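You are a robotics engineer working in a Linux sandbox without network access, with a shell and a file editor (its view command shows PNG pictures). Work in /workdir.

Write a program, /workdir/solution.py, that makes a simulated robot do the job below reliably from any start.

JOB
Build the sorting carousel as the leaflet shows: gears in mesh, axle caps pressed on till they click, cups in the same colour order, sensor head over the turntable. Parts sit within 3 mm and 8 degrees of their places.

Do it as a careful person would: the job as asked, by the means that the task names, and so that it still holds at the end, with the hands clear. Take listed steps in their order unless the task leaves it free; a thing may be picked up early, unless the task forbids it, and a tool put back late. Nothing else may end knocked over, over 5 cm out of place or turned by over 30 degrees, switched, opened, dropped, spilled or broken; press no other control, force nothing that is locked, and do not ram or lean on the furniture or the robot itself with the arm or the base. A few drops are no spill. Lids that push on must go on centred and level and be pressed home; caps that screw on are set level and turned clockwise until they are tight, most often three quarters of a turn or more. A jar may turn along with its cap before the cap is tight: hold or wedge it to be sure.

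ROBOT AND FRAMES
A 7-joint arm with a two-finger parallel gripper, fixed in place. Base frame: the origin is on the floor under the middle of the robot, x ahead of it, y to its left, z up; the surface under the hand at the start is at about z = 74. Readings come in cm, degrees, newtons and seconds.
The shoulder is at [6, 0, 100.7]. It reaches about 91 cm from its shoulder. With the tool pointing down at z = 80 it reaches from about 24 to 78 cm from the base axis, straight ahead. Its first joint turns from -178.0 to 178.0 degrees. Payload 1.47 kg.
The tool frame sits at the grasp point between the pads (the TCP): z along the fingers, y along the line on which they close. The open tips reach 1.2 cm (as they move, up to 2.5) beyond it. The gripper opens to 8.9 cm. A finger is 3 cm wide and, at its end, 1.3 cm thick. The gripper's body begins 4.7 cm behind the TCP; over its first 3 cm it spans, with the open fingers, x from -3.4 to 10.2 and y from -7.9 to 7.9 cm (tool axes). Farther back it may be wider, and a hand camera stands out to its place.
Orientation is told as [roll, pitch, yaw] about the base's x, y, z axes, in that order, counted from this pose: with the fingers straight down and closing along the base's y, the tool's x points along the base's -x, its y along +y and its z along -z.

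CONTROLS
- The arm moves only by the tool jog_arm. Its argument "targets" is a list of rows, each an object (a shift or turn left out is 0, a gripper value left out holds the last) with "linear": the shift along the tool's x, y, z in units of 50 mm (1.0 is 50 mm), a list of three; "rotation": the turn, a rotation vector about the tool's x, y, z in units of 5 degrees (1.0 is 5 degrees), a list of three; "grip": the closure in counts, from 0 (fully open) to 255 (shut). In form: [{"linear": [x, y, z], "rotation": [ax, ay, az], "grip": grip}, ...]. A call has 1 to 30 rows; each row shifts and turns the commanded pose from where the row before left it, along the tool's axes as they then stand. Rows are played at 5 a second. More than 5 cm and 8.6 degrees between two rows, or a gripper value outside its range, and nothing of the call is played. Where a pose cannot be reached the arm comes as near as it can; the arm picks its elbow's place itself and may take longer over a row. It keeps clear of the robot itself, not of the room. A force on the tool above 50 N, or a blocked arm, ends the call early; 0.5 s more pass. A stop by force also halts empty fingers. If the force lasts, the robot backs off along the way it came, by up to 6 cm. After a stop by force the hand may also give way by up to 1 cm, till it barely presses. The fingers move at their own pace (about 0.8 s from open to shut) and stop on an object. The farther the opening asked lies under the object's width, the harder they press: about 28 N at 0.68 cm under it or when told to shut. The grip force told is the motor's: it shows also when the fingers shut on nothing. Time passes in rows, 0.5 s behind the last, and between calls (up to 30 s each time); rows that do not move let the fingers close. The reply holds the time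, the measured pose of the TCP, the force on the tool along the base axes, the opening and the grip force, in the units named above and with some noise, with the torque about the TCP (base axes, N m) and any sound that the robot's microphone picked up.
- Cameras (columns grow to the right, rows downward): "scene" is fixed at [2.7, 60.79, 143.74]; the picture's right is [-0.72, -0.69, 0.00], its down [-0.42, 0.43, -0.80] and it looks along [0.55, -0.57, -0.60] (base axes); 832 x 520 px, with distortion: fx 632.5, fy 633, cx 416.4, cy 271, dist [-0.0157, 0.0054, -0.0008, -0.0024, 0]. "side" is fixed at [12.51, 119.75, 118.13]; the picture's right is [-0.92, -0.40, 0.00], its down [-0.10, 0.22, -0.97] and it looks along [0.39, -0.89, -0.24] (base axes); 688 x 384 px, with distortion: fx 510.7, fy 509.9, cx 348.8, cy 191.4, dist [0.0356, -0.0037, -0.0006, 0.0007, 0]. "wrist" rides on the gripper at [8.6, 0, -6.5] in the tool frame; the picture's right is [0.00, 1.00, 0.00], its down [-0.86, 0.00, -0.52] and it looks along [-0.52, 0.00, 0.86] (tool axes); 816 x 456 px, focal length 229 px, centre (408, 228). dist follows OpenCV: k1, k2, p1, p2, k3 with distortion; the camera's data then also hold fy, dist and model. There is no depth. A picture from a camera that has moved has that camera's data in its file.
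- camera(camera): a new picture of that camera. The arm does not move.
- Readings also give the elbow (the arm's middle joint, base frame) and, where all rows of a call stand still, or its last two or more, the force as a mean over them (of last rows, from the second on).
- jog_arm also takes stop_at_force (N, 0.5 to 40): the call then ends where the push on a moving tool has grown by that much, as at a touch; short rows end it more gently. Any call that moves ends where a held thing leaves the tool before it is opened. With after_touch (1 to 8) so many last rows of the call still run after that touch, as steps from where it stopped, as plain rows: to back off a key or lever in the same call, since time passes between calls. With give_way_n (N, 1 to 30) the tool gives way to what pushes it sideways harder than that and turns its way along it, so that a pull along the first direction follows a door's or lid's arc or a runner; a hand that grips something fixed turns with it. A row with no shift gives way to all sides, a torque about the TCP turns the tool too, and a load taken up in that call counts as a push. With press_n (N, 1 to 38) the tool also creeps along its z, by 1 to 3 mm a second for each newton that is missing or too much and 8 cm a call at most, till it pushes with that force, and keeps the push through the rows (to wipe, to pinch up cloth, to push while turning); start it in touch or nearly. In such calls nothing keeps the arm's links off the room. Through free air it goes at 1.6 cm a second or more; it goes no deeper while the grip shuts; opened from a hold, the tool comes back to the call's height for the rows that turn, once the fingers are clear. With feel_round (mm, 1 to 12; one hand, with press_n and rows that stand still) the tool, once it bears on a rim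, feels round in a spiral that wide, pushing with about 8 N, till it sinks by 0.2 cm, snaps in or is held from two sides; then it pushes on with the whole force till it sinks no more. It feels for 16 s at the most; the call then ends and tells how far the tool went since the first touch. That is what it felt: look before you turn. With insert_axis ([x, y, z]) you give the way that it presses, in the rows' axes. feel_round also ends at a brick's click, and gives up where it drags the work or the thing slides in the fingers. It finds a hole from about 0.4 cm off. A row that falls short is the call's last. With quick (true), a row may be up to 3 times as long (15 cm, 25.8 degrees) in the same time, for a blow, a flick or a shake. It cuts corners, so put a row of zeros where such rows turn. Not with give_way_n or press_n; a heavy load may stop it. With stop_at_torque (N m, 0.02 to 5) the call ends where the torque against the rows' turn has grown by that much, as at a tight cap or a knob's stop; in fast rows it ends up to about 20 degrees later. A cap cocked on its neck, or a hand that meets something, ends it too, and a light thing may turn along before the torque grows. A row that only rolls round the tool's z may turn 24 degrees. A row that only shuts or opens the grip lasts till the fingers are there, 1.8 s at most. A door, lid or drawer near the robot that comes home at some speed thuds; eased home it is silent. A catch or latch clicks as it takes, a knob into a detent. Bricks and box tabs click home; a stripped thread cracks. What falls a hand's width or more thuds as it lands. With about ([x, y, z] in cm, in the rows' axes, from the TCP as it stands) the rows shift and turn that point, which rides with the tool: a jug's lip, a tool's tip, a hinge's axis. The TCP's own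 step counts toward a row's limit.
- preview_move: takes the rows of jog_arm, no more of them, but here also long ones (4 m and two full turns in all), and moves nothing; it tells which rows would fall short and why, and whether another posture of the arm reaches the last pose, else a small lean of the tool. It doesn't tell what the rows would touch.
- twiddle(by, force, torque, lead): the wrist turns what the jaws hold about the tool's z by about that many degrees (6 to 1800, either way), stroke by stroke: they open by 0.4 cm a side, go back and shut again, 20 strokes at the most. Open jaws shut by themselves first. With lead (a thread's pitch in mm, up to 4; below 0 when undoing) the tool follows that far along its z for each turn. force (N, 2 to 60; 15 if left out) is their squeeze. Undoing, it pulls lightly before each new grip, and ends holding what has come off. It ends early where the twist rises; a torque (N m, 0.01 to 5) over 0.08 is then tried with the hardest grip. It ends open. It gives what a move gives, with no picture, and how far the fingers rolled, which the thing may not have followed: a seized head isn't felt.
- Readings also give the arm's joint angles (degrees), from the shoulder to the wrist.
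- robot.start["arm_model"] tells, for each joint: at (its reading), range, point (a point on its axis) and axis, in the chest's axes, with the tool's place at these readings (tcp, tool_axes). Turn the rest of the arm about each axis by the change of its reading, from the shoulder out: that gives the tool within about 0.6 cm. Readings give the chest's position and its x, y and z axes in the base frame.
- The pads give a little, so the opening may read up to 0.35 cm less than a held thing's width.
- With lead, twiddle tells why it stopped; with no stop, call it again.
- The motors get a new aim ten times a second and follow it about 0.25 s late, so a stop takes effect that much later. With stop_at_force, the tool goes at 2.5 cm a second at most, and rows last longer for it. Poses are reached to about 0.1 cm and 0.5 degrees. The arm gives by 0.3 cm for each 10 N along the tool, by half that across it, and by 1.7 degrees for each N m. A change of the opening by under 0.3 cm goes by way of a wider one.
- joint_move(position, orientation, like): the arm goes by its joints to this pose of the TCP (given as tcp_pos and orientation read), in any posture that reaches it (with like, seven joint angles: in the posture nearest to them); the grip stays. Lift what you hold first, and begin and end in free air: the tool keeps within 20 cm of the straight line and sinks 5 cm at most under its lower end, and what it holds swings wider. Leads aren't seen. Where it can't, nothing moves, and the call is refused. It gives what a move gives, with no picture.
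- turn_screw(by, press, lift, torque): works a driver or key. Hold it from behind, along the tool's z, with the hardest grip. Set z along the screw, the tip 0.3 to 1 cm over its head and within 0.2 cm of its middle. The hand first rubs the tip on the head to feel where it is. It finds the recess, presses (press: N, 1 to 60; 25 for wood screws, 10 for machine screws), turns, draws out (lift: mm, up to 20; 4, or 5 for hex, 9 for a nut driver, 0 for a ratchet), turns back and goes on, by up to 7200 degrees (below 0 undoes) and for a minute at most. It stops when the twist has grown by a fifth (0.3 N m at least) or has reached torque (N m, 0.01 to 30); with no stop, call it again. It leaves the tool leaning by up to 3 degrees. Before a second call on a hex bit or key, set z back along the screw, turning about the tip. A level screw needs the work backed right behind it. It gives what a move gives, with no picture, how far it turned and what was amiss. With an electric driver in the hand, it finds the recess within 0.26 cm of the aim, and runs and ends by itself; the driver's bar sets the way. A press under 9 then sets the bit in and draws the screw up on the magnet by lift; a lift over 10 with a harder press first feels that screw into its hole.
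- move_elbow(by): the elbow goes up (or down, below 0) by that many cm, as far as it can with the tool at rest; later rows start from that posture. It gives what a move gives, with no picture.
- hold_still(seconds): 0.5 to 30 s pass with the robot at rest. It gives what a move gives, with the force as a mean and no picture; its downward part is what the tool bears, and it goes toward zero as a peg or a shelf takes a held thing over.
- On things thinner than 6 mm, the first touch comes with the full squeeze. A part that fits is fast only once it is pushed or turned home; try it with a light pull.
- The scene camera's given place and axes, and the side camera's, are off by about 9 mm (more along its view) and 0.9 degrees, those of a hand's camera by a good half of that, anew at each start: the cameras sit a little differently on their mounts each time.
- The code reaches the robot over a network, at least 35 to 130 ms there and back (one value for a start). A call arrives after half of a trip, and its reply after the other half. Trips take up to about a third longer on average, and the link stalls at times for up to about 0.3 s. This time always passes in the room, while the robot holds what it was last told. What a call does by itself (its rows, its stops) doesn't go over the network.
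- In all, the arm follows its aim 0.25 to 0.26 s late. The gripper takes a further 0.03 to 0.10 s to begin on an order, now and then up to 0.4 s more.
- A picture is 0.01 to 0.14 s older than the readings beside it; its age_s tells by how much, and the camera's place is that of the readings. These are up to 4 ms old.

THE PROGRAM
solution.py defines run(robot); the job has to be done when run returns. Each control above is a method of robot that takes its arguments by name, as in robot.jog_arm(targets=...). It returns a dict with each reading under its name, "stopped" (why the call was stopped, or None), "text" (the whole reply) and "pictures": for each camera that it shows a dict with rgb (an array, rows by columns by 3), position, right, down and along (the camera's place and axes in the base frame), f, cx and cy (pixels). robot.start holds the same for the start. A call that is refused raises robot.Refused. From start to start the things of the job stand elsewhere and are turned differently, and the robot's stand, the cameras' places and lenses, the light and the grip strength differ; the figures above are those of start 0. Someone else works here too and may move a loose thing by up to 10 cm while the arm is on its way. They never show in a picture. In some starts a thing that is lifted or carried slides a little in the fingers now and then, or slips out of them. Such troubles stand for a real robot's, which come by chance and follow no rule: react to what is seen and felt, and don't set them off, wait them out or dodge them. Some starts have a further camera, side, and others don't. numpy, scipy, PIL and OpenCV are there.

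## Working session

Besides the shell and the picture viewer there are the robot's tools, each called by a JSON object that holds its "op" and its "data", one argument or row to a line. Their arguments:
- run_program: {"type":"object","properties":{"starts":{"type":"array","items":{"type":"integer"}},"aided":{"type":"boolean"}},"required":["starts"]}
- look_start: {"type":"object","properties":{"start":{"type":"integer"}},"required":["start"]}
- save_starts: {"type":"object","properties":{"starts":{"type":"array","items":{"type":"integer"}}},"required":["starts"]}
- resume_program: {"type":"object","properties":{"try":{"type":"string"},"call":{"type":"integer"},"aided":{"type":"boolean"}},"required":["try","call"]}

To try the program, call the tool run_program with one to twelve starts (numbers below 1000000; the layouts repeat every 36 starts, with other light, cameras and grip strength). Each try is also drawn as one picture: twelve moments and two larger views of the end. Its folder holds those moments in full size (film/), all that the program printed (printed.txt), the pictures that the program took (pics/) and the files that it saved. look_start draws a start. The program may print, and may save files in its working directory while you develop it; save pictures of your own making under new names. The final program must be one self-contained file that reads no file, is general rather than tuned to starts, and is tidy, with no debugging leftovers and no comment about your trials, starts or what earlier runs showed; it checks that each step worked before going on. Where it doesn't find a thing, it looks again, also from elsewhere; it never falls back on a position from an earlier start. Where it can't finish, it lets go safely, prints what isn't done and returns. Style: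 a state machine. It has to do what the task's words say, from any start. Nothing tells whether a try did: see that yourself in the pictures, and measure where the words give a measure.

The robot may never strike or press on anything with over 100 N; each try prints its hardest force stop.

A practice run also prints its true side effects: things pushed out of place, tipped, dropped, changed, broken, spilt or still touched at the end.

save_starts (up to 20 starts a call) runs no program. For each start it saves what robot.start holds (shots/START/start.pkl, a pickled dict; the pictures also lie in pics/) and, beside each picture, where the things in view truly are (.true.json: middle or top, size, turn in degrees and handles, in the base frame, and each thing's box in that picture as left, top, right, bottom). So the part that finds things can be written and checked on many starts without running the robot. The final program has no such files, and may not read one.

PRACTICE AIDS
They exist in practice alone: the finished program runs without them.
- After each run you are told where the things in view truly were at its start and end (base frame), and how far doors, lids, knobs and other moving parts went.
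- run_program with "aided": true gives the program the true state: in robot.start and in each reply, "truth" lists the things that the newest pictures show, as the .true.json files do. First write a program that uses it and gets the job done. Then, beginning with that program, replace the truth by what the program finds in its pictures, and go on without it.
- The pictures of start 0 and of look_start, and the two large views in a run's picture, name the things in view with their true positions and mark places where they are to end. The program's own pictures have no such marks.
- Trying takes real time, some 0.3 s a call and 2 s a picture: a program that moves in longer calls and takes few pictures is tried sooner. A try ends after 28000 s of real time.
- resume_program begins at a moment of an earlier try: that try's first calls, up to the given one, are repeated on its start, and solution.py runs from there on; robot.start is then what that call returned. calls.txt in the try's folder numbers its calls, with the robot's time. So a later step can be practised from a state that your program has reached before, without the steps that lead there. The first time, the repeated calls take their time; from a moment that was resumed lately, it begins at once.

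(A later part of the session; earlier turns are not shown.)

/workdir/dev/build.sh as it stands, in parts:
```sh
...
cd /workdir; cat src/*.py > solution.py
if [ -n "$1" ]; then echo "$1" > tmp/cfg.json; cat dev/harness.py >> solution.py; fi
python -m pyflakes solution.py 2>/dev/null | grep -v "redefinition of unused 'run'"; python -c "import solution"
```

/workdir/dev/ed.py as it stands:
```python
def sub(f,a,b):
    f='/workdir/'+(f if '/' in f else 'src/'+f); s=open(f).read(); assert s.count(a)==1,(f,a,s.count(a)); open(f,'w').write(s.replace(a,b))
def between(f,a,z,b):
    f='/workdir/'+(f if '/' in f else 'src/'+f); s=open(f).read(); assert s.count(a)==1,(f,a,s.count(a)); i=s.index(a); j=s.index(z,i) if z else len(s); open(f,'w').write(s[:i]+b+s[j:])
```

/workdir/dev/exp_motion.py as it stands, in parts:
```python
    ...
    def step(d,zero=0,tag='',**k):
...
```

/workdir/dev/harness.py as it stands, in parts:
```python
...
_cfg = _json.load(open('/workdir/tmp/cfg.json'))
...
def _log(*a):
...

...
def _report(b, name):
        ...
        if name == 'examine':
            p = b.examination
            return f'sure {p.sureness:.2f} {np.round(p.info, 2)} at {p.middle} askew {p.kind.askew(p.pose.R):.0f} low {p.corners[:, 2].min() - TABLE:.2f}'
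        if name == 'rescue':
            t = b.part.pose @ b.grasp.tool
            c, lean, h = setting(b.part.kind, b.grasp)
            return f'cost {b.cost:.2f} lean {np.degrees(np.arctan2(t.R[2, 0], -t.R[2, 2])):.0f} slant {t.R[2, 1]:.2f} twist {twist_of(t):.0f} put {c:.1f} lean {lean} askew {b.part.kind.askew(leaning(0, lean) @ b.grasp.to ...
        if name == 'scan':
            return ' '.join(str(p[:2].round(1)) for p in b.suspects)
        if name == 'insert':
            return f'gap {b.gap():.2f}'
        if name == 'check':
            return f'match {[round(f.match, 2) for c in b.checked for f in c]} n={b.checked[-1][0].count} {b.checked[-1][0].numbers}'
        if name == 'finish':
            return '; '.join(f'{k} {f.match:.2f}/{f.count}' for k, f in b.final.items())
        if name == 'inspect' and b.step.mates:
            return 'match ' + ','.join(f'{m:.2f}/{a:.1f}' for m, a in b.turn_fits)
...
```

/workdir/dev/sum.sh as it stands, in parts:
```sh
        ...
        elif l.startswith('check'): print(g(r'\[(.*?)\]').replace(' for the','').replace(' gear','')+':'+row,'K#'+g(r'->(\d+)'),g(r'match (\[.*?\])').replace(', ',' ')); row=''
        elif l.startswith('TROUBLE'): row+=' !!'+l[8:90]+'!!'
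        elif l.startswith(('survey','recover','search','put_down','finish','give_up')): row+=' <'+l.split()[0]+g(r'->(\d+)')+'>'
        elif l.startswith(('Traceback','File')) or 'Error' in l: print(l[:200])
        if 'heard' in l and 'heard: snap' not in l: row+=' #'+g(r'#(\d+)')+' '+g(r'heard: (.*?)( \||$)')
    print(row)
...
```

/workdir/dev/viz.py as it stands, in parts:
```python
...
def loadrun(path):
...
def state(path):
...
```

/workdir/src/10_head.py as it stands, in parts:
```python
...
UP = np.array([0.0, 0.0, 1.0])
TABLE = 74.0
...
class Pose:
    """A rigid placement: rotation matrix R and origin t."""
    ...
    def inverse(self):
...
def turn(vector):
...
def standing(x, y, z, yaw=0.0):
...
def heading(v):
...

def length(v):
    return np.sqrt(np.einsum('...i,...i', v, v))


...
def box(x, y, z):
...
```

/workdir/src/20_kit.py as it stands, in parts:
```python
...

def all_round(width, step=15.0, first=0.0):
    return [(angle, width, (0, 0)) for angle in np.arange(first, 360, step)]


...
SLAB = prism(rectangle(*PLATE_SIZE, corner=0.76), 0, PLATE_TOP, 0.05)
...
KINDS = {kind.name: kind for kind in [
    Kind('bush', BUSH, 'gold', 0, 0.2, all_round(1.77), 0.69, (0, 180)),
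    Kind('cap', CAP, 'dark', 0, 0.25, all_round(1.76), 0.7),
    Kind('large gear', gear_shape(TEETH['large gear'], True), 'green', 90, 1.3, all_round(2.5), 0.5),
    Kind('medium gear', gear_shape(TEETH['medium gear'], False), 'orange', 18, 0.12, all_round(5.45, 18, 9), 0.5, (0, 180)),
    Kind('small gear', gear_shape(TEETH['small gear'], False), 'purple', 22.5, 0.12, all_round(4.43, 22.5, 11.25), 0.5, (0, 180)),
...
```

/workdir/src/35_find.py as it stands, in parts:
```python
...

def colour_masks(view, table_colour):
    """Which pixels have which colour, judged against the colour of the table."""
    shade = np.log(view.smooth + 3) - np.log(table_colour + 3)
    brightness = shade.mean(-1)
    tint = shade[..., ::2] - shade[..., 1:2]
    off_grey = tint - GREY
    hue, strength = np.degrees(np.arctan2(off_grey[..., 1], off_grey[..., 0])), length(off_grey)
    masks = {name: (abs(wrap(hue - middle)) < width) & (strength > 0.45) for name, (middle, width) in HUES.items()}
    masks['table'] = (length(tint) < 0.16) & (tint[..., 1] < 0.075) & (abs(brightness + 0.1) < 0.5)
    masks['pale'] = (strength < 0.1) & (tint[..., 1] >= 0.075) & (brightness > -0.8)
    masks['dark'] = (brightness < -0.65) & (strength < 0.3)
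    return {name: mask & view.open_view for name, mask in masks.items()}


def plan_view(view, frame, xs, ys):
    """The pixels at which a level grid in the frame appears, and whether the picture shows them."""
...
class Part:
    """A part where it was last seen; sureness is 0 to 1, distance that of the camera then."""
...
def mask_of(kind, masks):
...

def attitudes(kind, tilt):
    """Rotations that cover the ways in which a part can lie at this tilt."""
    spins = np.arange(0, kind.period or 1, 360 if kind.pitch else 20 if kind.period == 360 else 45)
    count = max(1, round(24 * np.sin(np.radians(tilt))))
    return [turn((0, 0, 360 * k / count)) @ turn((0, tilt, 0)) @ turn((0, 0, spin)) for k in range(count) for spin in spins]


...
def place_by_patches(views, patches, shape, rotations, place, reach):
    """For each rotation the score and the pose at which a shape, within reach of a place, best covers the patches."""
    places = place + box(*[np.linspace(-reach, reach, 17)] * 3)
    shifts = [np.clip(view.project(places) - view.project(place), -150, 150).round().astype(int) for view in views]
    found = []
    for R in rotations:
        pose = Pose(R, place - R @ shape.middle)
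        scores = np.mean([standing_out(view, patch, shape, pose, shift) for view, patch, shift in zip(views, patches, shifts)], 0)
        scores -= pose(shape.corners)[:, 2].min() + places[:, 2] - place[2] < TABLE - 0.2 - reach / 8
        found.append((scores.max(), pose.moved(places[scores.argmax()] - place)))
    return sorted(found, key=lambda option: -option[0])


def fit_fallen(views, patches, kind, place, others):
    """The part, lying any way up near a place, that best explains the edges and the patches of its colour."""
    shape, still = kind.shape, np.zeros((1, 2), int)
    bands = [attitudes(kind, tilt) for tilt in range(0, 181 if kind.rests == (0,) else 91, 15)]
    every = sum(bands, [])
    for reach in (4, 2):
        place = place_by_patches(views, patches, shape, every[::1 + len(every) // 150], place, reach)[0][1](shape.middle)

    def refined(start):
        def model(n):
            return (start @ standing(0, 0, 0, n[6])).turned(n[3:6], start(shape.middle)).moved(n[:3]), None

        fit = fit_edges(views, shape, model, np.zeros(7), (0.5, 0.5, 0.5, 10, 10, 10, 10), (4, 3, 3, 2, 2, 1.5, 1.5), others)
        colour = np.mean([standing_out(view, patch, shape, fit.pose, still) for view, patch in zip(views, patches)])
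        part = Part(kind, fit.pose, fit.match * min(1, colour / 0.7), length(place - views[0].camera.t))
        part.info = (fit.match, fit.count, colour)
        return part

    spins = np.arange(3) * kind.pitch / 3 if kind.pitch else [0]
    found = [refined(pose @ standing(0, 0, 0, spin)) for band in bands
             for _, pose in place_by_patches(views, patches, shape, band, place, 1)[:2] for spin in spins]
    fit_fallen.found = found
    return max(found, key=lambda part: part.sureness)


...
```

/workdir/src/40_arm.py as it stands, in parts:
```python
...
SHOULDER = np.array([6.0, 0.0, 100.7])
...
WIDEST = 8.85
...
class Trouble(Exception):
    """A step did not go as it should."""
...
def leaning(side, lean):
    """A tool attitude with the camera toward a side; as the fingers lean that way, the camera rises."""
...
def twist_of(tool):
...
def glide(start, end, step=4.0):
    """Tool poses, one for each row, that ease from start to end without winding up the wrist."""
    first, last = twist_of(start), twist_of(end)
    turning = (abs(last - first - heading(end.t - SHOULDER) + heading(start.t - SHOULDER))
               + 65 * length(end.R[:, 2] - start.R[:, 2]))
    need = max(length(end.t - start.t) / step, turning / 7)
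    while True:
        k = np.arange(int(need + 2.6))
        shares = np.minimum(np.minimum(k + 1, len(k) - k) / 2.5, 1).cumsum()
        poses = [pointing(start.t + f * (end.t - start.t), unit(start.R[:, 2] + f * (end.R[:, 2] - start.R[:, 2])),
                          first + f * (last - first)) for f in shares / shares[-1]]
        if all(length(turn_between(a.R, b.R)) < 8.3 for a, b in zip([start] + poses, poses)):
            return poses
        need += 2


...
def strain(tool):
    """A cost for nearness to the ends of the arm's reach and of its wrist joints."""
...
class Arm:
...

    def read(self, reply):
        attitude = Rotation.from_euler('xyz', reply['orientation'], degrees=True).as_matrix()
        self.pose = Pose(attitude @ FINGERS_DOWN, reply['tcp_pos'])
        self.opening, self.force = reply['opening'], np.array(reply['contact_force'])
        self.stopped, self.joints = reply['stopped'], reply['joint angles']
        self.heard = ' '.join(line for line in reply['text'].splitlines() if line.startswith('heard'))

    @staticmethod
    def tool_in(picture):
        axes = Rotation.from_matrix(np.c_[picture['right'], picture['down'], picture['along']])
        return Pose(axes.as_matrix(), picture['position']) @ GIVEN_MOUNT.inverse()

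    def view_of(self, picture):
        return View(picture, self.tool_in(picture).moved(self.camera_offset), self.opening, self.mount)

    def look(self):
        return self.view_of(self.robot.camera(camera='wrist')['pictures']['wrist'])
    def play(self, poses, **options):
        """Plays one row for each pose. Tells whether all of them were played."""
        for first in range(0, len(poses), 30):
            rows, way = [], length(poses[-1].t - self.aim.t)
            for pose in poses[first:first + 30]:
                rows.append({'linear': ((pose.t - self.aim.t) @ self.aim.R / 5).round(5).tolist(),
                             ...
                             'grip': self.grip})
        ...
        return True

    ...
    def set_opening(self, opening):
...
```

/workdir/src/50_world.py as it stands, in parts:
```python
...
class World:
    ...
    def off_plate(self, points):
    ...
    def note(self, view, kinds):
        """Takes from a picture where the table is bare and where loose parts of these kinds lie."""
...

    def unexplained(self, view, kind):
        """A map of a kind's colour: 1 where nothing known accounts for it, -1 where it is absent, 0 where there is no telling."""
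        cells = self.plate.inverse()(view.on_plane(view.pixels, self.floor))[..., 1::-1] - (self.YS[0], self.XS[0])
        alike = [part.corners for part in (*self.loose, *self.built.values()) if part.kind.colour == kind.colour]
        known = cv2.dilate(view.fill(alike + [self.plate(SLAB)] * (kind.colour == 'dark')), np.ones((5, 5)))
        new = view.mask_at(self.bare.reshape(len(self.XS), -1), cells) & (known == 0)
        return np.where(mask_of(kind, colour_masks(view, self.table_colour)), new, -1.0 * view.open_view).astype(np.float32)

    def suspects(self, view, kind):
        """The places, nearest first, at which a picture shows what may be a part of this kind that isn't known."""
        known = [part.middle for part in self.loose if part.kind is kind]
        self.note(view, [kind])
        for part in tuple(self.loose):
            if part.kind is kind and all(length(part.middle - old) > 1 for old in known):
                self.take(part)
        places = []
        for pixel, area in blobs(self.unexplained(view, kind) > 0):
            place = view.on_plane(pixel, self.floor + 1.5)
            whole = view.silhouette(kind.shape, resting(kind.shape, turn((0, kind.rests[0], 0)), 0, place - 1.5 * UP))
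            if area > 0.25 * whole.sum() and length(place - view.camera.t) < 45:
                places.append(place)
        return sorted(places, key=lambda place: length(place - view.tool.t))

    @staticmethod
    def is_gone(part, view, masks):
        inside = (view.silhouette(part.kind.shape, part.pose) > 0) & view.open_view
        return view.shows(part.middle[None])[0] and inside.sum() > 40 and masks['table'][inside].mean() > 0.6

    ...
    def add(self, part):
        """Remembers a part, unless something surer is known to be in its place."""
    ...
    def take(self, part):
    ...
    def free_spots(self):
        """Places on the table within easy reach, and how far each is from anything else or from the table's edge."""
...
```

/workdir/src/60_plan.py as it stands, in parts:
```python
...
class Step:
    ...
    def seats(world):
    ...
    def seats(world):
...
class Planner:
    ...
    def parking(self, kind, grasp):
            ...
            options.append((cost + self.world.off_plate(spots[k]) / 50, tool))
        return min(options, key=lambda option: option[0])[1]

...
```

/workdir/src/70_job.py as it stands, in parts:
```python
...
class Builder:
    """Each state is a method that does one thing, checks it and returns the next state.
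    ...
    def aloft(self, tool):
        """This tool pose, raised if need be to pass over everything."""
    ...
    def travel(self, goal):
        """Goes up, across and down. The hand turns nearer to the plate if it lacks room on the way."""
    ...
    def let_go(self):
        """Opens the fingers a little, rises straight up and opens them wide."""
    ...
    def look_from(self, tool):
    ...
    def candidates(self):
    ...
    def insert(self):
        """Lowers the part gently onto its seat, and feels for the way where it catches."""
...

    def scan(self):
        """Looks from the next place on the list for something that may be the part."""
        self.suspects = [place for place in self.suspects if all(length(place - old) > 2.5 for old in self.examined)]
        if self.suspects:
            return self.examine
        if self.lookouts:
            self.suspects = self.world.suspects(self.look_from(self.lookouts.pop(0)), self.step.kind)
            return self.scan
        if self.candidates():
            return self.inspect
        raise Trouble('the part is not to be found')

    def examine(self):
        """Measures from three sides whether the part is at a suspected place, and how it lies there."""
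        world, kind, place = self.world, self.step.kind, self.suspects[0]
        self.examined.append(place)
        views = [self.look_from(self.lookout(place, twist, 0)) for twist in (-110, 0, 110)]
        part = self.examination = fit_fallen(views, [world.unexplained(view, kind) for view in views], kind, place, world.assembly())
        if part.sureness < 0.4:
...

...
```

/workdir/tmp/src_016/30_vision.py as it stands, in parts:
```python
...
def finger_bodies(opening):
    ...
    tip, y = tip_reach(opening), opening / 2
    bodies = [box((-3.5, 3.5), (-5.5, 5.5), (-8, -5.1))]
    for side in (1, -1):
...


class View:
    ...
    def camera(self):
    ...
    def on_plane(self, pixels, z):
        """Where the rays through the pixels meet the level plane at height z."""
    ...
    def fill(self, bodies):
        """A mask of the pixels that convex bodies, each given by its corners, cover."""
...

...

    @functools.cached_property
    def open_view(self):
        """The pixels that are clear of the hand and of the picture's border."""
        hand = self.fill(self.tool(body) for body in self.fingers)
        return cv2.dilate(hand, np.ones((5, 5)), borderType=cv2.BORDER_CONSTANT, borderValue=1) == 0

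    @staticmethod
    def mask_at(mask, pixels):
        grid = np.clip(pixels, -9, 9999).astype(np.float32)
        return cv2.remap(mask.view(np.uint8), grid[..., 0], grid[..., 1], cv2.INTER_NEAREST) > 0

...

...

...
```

```bash
cd /workdir && python - <<'E'
import sys; sys.path.insert(0,'dev')
from ed import *
sub('30_vision.py','box((-3.5, 3.5), (-5.5, 5.5), (-8, -5.1))','box((-3.8, 3.8), (-5.5, 5.5), (-8, -4.9))')
between('35_find.py','def colour_masks','    tint =','''def colour_masks(view, table_colour, plate=None):
    """Which pixels have which colour, judged against the table's colour; pale and dark also against the plate's, if given."""
    shade = np.log(view.smooth + 3) - np.log(table_colour + 3)
    brightness = shade.mean(-1)
''')
sub('35_find.py','''    return {name: mask & view.open_view for name''','''    if plate is not None and plate.any():
        masks['pale'] &= ~plate | (brightness > np.median(brightness[plate]) + 0.3)
        masks['dark'] &= ~plate | (brightness < np.median(brightness[plate]) - 0.25)
    return {name: mask & view.open_view for name''')
sub('35_find.py','''def attitudes(kind, tilt):
    """Rotations that cover the ways in which a part can lie at this tilt."""
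    spins = np.arange(0, kind.period or 1, 360 if kind.pitch else 20 if kind.period == 360 else 45)
    count = max(1, round(24 * np.sin(np.radians(tilt))))
    return [turn((0, 0, 360 * k / count)) @ turn((0, tilt, 0)) @ turn((0, 0, spin)) for k in range(count) for spin in spins]
''','''@functools.cache
def attitudes(kind):
    """Rotations that cover the ways in which a part can lie: a list for each tilt, and last a small sample of all."""
    spins, bands = np.arange(0, kind.period or 1, 360 if kind.pitch else 20 if kind.period == 360 else 45), []
    for tilt in range(0, 181 if kind.rests == (0,) else 91, 15):
        yaws = np.linspace(0, 360, max(1, round(24 * np.sin(np.radians(tilt)))), endpoint=False)
        bands.append([turn((0, 0, yaw)) @ turn((0, tilt, 0)) @ turn((0, 0, spin)) for yaw in yaws for spin in spins])
    every = sum(bands, [])
    return *bands, every[::len(every) // 160 | 1]
''')
sub('35_find.py','''    bands = [attitudes(kind, tilt) for tilt in range(0, 181 if kind.rests == (0,) else 91, 15)]
    every = sum(bands, [])
    for reach in (4, 2):
        place = place_by_patches(views, patches, shape, every[::1 + len(every) // 150], place, reach)[0][1](shape.middle)
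''','''    *bands, sample = attitudes(kind)
    for reach in (4, 2):
        place = place_by_patches(views, patches, shape, sample, place, reach)[0][1](shape.middle)
''')
sub('35_find.py','''def fit_fallen(''','''def spots_in(view, patches, shape):
    """The pixels at the middles of the patches that have about the size of a shape."""
    xs = np.arange(-33, 33, 0.3)
    pixels, _ = plan_view(view, standing(*view.camera.t[:2], TABLE + 1.3), xs, xs)
    plan = cv2.remap(patches, *np.float32(np.clip(pixels, -9, 9999)).transpose(2, 0, 1), cv2.INTER_LINEAR)
    radius = np.sqrt(np.prod(np.sort(np.ptp(shape.corners, axis=0))[1:])) / 2 / 0.3
    response = cv2.GaussianBlur(plan, (0, 0), 0.7 * radius) - cv2.GaussianBlur(plan, (0, 0), 1.5 * radius)
    return pixels[(response > 0.25) & (response == cv2.dilate(response, np.ones((11, 11))))]


def fit_fallen(''')
between('50_world.py','    def unexplained','    @staticmethod\n    def is_gone','''    def unexplained(self, view, kind):
        """A map of a kind's colour: 1 where nothing known accounts for it, -1 where it is absent, 0 where there is no telling."""
        new = view.fill(part.corners for part in (*self.loose, *self.built.values()) if part.kind.colour == kind.colour)
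        new = cv2.dilate(new, np.ones((5, 5))) == 0
        for height in (0, 2):
            cells = self.plate.inverse()(view.on_plane(view.pixels, self.floor + height))[..., :2] - (self.XS[0], self.YS[0])
            new &= view.mask_at(self.bare.reshape(len(self.XS), -1), cells[..., ::-1])
        plate = (view.fill([self.plate(SLAB)]) > view.fill(part.corners for part in self.built.values())) & view.open_view
        return np.float32(np.where(mask_of(kind, colour_masks(view, self.table_colour, plate)), new, -1.0 * view.open_view))

    def suspects(self, view, kind):
        """The places, likeliest first, at which a picture shows what may be a part of this kind that isn't known."""
        known = [part.middle for part in self.loose if part.kind is kind]
        self.note(view, [kind])
        for part in tuple(self.loose):
            if part.kind is kind and all(length(part.middle - old) > 1 for old in known):
                self.take(part)
        patches, found = self.unexplained(view, kind), []
        for pixel in spots_in(view, patches, kind.shape):
            places = [view.on_plane(pixel, self.floor + height) for height in (1.5, 4.5, 7.5)]
            score, pose = max((place_by_patches([view], [patches], kind.shape, attitudes(kind)[-1], place, 1)[0]
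                               for place in places if place is places[0] or self.off_plate(place) < 2), key=first)
            found.append((score, pose(kind.shape.middle)))
        self.found = found
        return [place for score, place in sorted(found, key=first, reverse=True) if score > 0.5]

''')
sub('10_head.py','''def length(v):''','''def first(items):
    return items[0]


def length(v):''')
import re
for f in ('35_find.py','60_plan.py','70_job.py'):
    s=open('src/'+f).read(); s=s.replace('key=lambda option: option[0]','key=first').replace('key=lambda option: -option[0]','key=first, reverse=True'); open('src/'+f,'w').write(s)
sub('40_arm.py','''    first, last = twist_of(start), twist_of(end)
    turning = (abs(last - first -''','''    before, after = twist_of(start), twist_of(end)
    turning = (abs(after - before -''')
sub('40_arm.py','first + f * (last - first))','before + f * (after - before))')
sub('40_arm.py','''        for first in range(0, len(poses), 30):''','''        for done in range(0, len(poses), 30):''')
sub('40_arm.py','poses[first:first + 30]','poses[done:done + 30]')
sub('20_kit.py','''def all_round(width, step=15.0, first=0.0):
    return [(angle, width, (0, 0)) for angle in np.arange(first, 360, step)]''','''def all_round(width, step=15.0, start=0.0):
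    return [(angle, width, (0, 0)) for angle in np.arange(start, 360, step)]''')
E
dev/build.sh '{}';  python - <<'E'
import sys,time; sys.path.insert(0,'/workdir/dev')
from viz import *
b=state('/workdir/runs/015_start18/s135.pkl')
for k in ('pinion','cap','crank'):
  k=KINDS[k]
  for n in (137,139,141,143,145,147,149,153,157,169): 
    t=time.time(); b.world.suspects(loadrun(f'/workdir/runs/015_start18/v{n}.pkl'),k); print(k.name,n,' '.join(f'{s:.2f}{p.round()}' for s,p in b.world.found if s>.4),len(b.world.found),round(time.time()-t,1))
E
```

```text
pinion 137 0.63[60. -2. 76.] 8 6.4
pinion 139 0.82[ 80. -41.  76.] 0.45[ 82. -49.  76.] 0.48[ 88. -56.  76.] 0.42[ 89. -43.  76.] 9 4.6
pinion 141 0.53[67.  3. 76.] 0.53[ 71. -20.  76.] 7 5.8
pinion 143 0.46[45. 42. 76.] 0.41[49. 41. 76.] 0.45[57. 41. 76.] 0.47[61. 41. 76.] 6 2.9
pinion 145 0.56[66.  2. 78.] 0.45[96. 28. 76.] 12 6.1
pinion 147 0.41[82.  5. 76.] 0.45[86.  8. 76.] 0.40[89. 11. 76.] 9 5.0
pinion 149 0.77[ 80. -41.  76.] 0.50[ 81. -48.  76.] 0.50[ 89. -57.  76.] 0.51[ 91. -42.  76.] 10 4.7
pinion 153 0.75[ 80. -41.  75.] 0.45[ 81. -50.  76.] 0.41[ 83. -58.  75.] 0.43[ 85. -53.  76.] 0.49[ 89. -45.  76.] 9 4.9
pinion 157 0.75[ 80. -41.  76.] 0.46[ 82. -47.  76.] 0.42[ 86. -54.  76.] 0.47[ 90. -44.  76.] 0.66[ 91. -35.  76.] 15 7.4
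pinion 169 0.73[ 79. -41.  76.] 0.46[ 82. -47.  76.] 6 2.4
cap 137 0.57[ 63. -15.  75.] 0.61[ 67. -25.  82.] 0.64[ 69. -19.  76.] 0.40[ 69. -22.  80.] 18 7.0
cap 139 0.69[ 64. -17.  76.] 0.55[ 66. -23.  80.] 0.61[ 69. -19.  76.] 20 7.1
cap 141 0.43[44. -4. 76.] 0.43[ 60. -14.  76.] 0.47[61. -8. 76.] 0.52[ 61. -10.  76.] 0.60[ 63. -17.  76.] 0.45[65. -1. 76.] 19 7.6
cap 143 0.41[38.  7. 75.] 0.45[45. -3. 75.] 0.51[47. 40. 76.] 0.57[47. 41. 76.] 0.43[55.  6. 76.] 0.68[55. 39. 76.] 0.46[56. 18. 76.] 0.46[59. 39. 76.] 0.48[60. 41. 75.] 21 5.2
cap 145 0.41[44. 36. 75.] 0.41[64. 40. 76.] 0.41[66.  2. 76.] 0.55[68. 39. 76.] 16 6.0
cap 147 0.57[ 61. -15.  76.] 0.61[ 62. -10.  76.] 0.53[ 63. -17.  79.] 0.63[ 66. -15.  82.] 14 6.7
cap 149 0.67[ 68. -19.  76.] 16 4.8
cap 153  9 2.5
cap 157 0.48[ 67. -20.  75.] 0.55[ 68. -16.  82.] 0.57[ 69. -18.  76.] 0.60[70. -9. 76.] 19 9.1
cap 169 0.45[ 67. -18.  75.] 0.65[ 68. -15.  79.] 0.57[ 69. -19.  76.] 12 5.7
crank 137 0.51[52. -3. 76.] 0.59[ 68. -19.  76.] 7 5.7
crank 139 0.43[ 28. -43.  76.] 0.55[ 63. -17.  76.] 0.58[ 68. -20.  76.] 8 4.9
crank 141 0.43[  7. -26.  76.] 0.46[61. -9. 76.] 0.50[ 64. -17.  76.] 7 3.9
crank 143 0.50[54. 41. 76.] 8 4.2
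crank 145 0.44[96. 27. 76.] 6 3.7
crank 147 0.54[ 61. -10.  76.] 0.56[ 63. -18.  76.] 0.63[ 68. -11.  76.] 7 5.3
crank 149 0.42[ 67. -22.  78.] 5 3.3
crank 153 0.46[ 84. -72.  76.] 0.42[110. -47.  76.] 5 2.4
crank 157 0.42[ 55. -40.  76.] 0.52[ 68. -18.  76.] 0.56[ 69. -13.  78.] 7 6.2
crank 169 0.42[ 55. -40.  76.] 0.53[ 68. -18.  76.] 0.61[ 68. -12.  76.] 5 4.4
```

```bash
cd /workdir && python - <<'E'
import sys; sys.path.insert(0,'dev')
from ed import *
sub('50_world.py','''        """The places, likeliest first, at which a picture shows what may be a part of this kind that isn't known."""''','''        """A score and a place for each thing in a picture that may be a part of this kind that isn't known."""''')
sub('50_world.py','''        self.found = found
        return [place for score, place in sorted(found, key=first, reverse=True) if score > 0.5]''','''        return [(score, place) for score, place in found if score > 0.45]''')
between('70_job.py','    def scan(self):','        views = [self.look_from','''    def scan(self):
        """Goes on looking till something is likely to be the part. What is less likely is examined at the end."""
        self.suspects = [(score, place) for score, place in self.suspects
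                         if all(length(place - old) > 2 for old in self.examined) and len(self.examined) < 6]
        if any(score > 0.7 or not self.lookouts for score, _ in self.suspects):
            return self.examine
        if self.lookouts:
            self.suspects += self.world.suspects(self.look_from(self.lookouts.pop(0)), self.step.kind)
            return self.scan
        if self.candidates():
            return self.inspect
        raise Trouble('the part is not to be found')

    def examine(self):
        """Measures from three sides whether the part is at a suspected place, and how it lies there."""
        world, kind, (_, place) = self.world, self.step.kind, max(self.suspects, key=first)
        self.examined.append(place)
''')
sub('dev/harness.py','''' '.join(str(p[:2].round(1)) for p in b.suspects)''','''' '.join(f'{s:.2f}{p.round(1)}' for s, p in sorted(b.suspects, key=first, reverse=True)[:4])''')
sub('dev/sum.sh','''        elif l.startswith('TROUBLE')''','''        elif l.startswith('examine'): row+=' E#'+g(r'->(\\d+)')+' '+g(r'sure (\\S+)')+'/a'+g(r'askew (\\S+)')+'/z'+g(r'low (\\S+)')
        elif l.startswith('rescue'): row+=' R'+g(r'cost (\\S+)')+'/l'+g(r'lean (\\S+)')+'>'+g(r'put \\S+ lean (\\S+)')+'/a'+g(r'askew (\\S+)')
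        elif l.startswith('SKIP'): print(l+':'+row); row=''
        elif l.startswith('TROUBLE')''')
sub('dev/sum.sh',"""('survey','recover','search','put_down','finish','give_up')""","""('survey','put_down','finish','give_up')""")
sub('dev/sum.sh',"l[8:90]","l[8:48]")
sub('dev/sum.sh',"""if 'heard' in l and 'heard: snap' not in l""","""if 'heard' in l and 'heard: snap' not in l and 'thud' not in l""")
E
cat > tmp/drop.py <<'E'
_rng = np.random.default_rng(int(_os.getcwd().split('start')[-1]) + _cfg.get('seed', 0)) if _logf else None
_carry, _give_up, _dropped = Builder.carry, Builder.give_up, set()
def carry(self):
    if self.step.name in _dropped or not any(self.step.name.startswith(d) for d in _cfg['drop']):
        return _carry(self)
    _dropped.add(self.step.name)
    w, arm = self.world, self.arm
    if _rng.random() < _cfg.get('on_plate', .25):
        spot = w.plate((_rng.uniform(-12, 12), _rng.uniform(-7, 3), 0))
    else:
        spots, room = w.free_spots()
        ok = (room > 3) & (w.plate.inverse()(spots)[:, 1] > -17) & (abs(w.plate.inverse()(spots)[:, 0]) < 35)
        spot = spots[_rng.choice(np.nonzero(ok)[0])] if ok.any() else spots[room.argmax()]
    now = np.degrees(np.arctan2(arm.aim.R[2, 0], -arm.aim.R[2, 2]))
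    lean = now + _rng.choice([-1, 1]) * _rng.uniform(*_cfg.get('tilt', (25, 65)))
    lean = np.clip(lean, -40, 70)
    side = heading(spot - SHOULDER) + _rng.uniform(-40, 40) + (0 if lean > 0 else _rng.choice([-100, 100]))
    tool = self.aloft(Pose(leaning(side, lean), spot + 5 * UP))
    if strain(tool) > 1:
        tool = self.aloft(Pose(leaning(heading(spot - SHOULDER), abs(lean)), spot + 5 * UP))
    self.travel(tool)
    arm.set_opening(WIDEST)
    _log('DROP', self.step.name, spot, lean - now)
    raise Trouble('dropped')
def give_up(self):
    _log('SKIP', self.step.name)
    try:
        self.let_go()
    except Trouble:
        pass
    self.world.built[self.step.name] = Part(self.step.kind, self.step.seats(self.world)[0])
    return self.next_step
Builder.carry, Builder.give_up = carry, give_up
TROUBLES_PER_STEP = 6
E
dev/build.sh '{"patch":"drop.py","drop":["bush for the m","bush for the p","large","medium","small","pinion","cap","turntable","crank","red","green","blue","yellow","mast","sensor"],"on_plate":0.15}'
```

```text
(no output)
```

{"op": "run_program", "data": {
  "starts": [8,9],
  "aided": true
}}

```text
start 8: the program ran to its end; ended at 4020 s after 1395 calls; force stops 2, the hardest at 69 N; side effects: sc blue is still touched; picture: runs/016_start8/film.png
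truly, at the start (base frame, cm): large gear middle [64.3, -22.5, 75.9], turned 152.0 degrees; medium gear middle [45.2, -43.7, 74.5], turned -125.0 degrees; small gear middle [64.5, -33.1, 74.5], turned -23.0 degrees; pinion middle [53.0, -26.7, 75.9], turned 2.0 degrees; brass bush middle [71.2, 3.5, 74.7], turned -127.0 degrees; brass bush middle [49.9, -4.0, 74.7], turned -113.0 degrees; brass bush middle [45.9, -15.7, 74.7], turned -172.0 degrees; brass bush middle [46.7, -10.3, 74.7], turned -126.0 degrees; turntable middle [68.2, 32.3, 75.5], turned -163.0 degrees; red sorting cup middle [50.2, 37.5, 75.2], turned 112.0 degrees; green sorting cup middle [47.6, 6.0, 75.2], turned 128.0 degrees; blue sorting cup middle [38.7, 28.8, 75.2], turned -52.0 degrees; yellow sorting cup middle [39.5, 41.2, 75.2], turned -75.0 degrees; crank handle middle [43.4, -26.4, 75.8], turned 74.0 degrees; square mast middle [37.5, -20.5, 74.7], turned -13.0 degrees; sensor head middle [65.8, -42.5, 75.2], turned -143.0 degrees
truly, at the end (base frame, cm): large gear middle [61.0, 3.2, 78.3], turned -90.0 degrees; medium gear middle [45.2, -43.7, 74.5], turned -125.0 degrees; small gear middle [64.5, -33.1, 74.5], turned -23.0 degrees; pinion middle [52.7, -26.8, 75.9], turned 2.0 degrees; brass bush middle [61.0, 3.2, 75.7], turned -73.0 degrees; brass bush middle [60.2, -9.7, 75.7], turned -48.0 degrees; brass bush middle [62.0, -6.4, 75.7], turned -162.0 degrees; brass bush middle [59.0, -3.0, 75.7], turned -162.0 degrees; turntable middle [61.0, 3.2, 80.8], turned 0.0 degrees; red sorting cup middle [50.2, 37.5, 75.2], turned 112.0 degrees; green sorting cup middle [46.0, 19.7, 75.2], turned 111.0 degrees; blue sorting cup middle [16.9, -3.0, 6.8], turned 141.0 degrees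; yellow sorting cup middle [39.5, 41.2, 75.2], turned -75.0 degrees; crank handle middle [43.4, -26.4, 75.8], turned 74.0 degrees; square mast middle [58.4, 24.2, 74.7], turned 115.0 degrees; sensor head middle [65.8, -42.5, 75.2], turned -143.0 degrees
 did not get there (None)
cap for the pinion: the arm did not get there (None)
cap for the pinion: the arm did not get there (None)
cap for the pinion: the arm did not get there (None)
cap for the pinion: the arm did not get there (None)
cap for the pinion: the arm did not get there (None)
red cup: the arm did not get there (None)
red cup: the arm did not get there (None)
red cup: the arm did not get there (None)
red cup: the arm did not get there (None)
red cup: the arm did not get there (None)
red cup: the arm did not get there (None)
green cup: the arm did not get there (None)
green cup: the arm did not get there (stopped in row 22: the held thing left the tool; the commanded pose is now the measured one)
green cup: the arm did not get there (None)
green cup: the arm did not get there (None)
green cup: the arm did not get there (None)
green cup: the arm did not get there (None)
blue cup: dropped
blue cup: the arm did not get there (None)
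blue cup: the arm did not get there (None)
blue cup: the arm did not get there (None)
blue cup: the arm did not get there (None)
blue cup: the part is not to be found
yellow cup: the arm did not get there (None)
yellow cup: the arm did not get there (None)
yellow cup: the arm did not get there (None)
yellow cup: the arm did not get there (None)
yellow cup: the arm did not get there (None)
yellow cup: the arm did not get there (None)
mast: the arm did not get there (None)
mast: the arm did not get there (None)
mast: the arm did not get there (None)
mast: the arm did not get there (None)
mast: the arm did not get there (None)
mast: the arm did not get there (None)
sensor head: the arm did not get there (None)
sensor head: the arm did not get there (None)
sensor head: the arm did not get there (None)
sensor head: the arm did not get there (None)
sensor head: the arm did not get there (None)
sensor head: the arm did not get there (None)
green cup: the arm did not get there (None)
mast: the arm did not get there (None)
mast: the arm did not get there (None)
mast: the arm did not get there (None)
mast: the arm did not get there (None)
mast: the arm did not get there (None)
mast: the arm did not get there (None)
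sensor head: the arm did not get there (None)
sensor head: the arm did not get there (None)
sensor head: the arm did not get there (None)
sensor head: the arm did not get there (None)
sensor head: the arm did not get there (None)
sensor head: the arm did not get there (None)
The carousel is built.
real 4743 calls 1394

start 9: the program ran to its end; ended at 3422 s after 1216 calls; force stops 0; side effects: sc bush2 on the floor; picture: runs/016_start9/film.png
truly, at the start (base frame, cm): large gear middle [65.1, -29.4, 75.9], turned 54.0 degrees; medium gear middle [51.9, -42.0, 74.5], turned -59.0 degrees; small gear middle [60.3, -41.4, 74.5], turned 157.0 degrees; pinion middle [45.6, -25.2, 75.9], turned -82.0 degrees; brass bush middle [42.1, 3.2, 74.7], turned -151.0 degrees; brass bush middle [46.1, -1.1, 74.7], turned 11.0 degrees; brass bush middle [50.1, -35.3, 74.7], turned 78.0 degrees; brass bush middle [70.5, 3.6, 74.7], turned -158.0 degrees; turntable middle [70.2, 30.0, 75.5], turned -121.0 degrees; red sorting cup middle [44.9, 9.1, 75.2], turned 148.0 degrees; green sorting cup middle [59.9, 15.6, 75.2], turned -86.0 degrees; blue sorting cup middle [40.0, 28.2, 75.2], turned 107.0 degrees; yellow sorting cup middle [36.0, 5.1, 75.2], turned 127.0 degrees; crank handle middle [53.8, -27.3, 75.8], turned -71.0 degrees; square mast middle [40.4, -25.1, 74.7], turned 6.0 degrees; sensor head middle [40.8, -42.5, 75.2], turned 126.0 degrees
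truly, at the end (base frame, cm): large gear middle [61.0, -1.9, 78.3], turned 0.0 degrees; medium gear middle [59.0, -8.0, 76.9], turned -19.0 degrees; small gear middle [62.0, -11.4, 76.9], turned 153.0 degrees; pinion middle [60.2, -14.7, 76.9], turned -5.0 degrees; brass bush middle [62.0, -11.4, 75.7], turned -161.0 degrees; brass bush middle [59.0, -8.0, 75.7], turned -19.0 degrees; brass bush middle [26.4, 18.7, 0.7], turned 180.0 degrees; brass bush middle [61.0, -1.8, 75.7], turned -157.0 degrees; turntable middle [61.0, -1.8, 80.8], turned 89.0 degrees; red sorting cup middle [45.9, -25.4, 75.2], turned 100.0 degrees; green sorting cup middle [45.9, 4.5, 75.2], turned -57.0 degrees; blue sorting cup middle [46.1, 16.7, 75.2], turned 84.0 degrees; yellow sorting cup middle [38.3, -4.5, 75.2], turned 79.0 degrees; crank handle middle [62.2, -31.4, 75.8], turned 90.0 degrees; square mast middle [40.4, -25.1, 74.7], turned 6.0 degrees; sensor head middle [43.7, -4.4, 75.2], turned -29.0 degrees
e)
cap for the large gear: the arm did not get there (None)
cap for the large gear: the arm did not get there (None)
cap for the large gear: the arm did not get there (None)
cap for the pinion: dropped
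cap for the pinion: the arm did not get there (None)
cap for the pinion: the arm did not get there (None)
cap for the pinion: the arm did not get there (None)
cap for the pinion: the arm did not get there (None)
cap for the pinion: the arm did not get there (None)
red cup: the arm did not get there (None)
red cup: the arm did not get there (None)
red cup: the arm did not get there (None)
red cup: the arm did not get there (None)
red cup: the arm did not get there (None)
red cup: the arm did not get there (None)
green cup: dropped
green cup: the arm did not get there (None)
green cup: the arm did not get there (None)
green cup: the arm did not get there (None)
green cup: the arm did not get there (None)
green cup: the arm did not get there (None)
blue cup: the arm did not get there (None)
blue cup: the arm did not get there (None)
blue cup: the arm did not get there (None)
blue cup: the arm did not get there (None)
blue cup: the arm did not get there (None)
blue cup: the arm did not get there (None)
yellow cup: dropped
yellow cup: the arm did not get there (None)
yellow cup: the arm did not get there (None)
yellow cup: the arm did not get there (None)
yellow cup: the arm did not get there (None)
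yellow cup: the arm did not get there (None)
mast: the arm did not get there (None)
mast: the arm did not get there (None)
mast: the arm did not get there (None)
mast: the arm did not get there (None)
mast: the arm did not get there (None)
mast: the arm did not get there (None)
sensor head: dropped
sensor head: the arm did not get there (None)
sensor head: the arm did not get there (None)
sensor head: the arm did not get there (None)
sensor head: the arm did not get there (None)
sensor head: the arm did not get there (None)
mast: the arm did not get there (None)
mast: the arm did not get there (None)
mast: the arm did not get there (None)
mast: the arm did not get there (None)
mast: the arm did not get there (None)
mast: the arm did not get there (None)
sensor head: the arm did not get there (None)
sensor head: the arm did not get there (None)
sensor head: the arm did not get there (None)
sensor head: the arm did not get there (None)
sensor head: the arm did not get there (None)
sensor head: the arm did not get there (None)
The carousel is built.
real 4075 calls 1215
```

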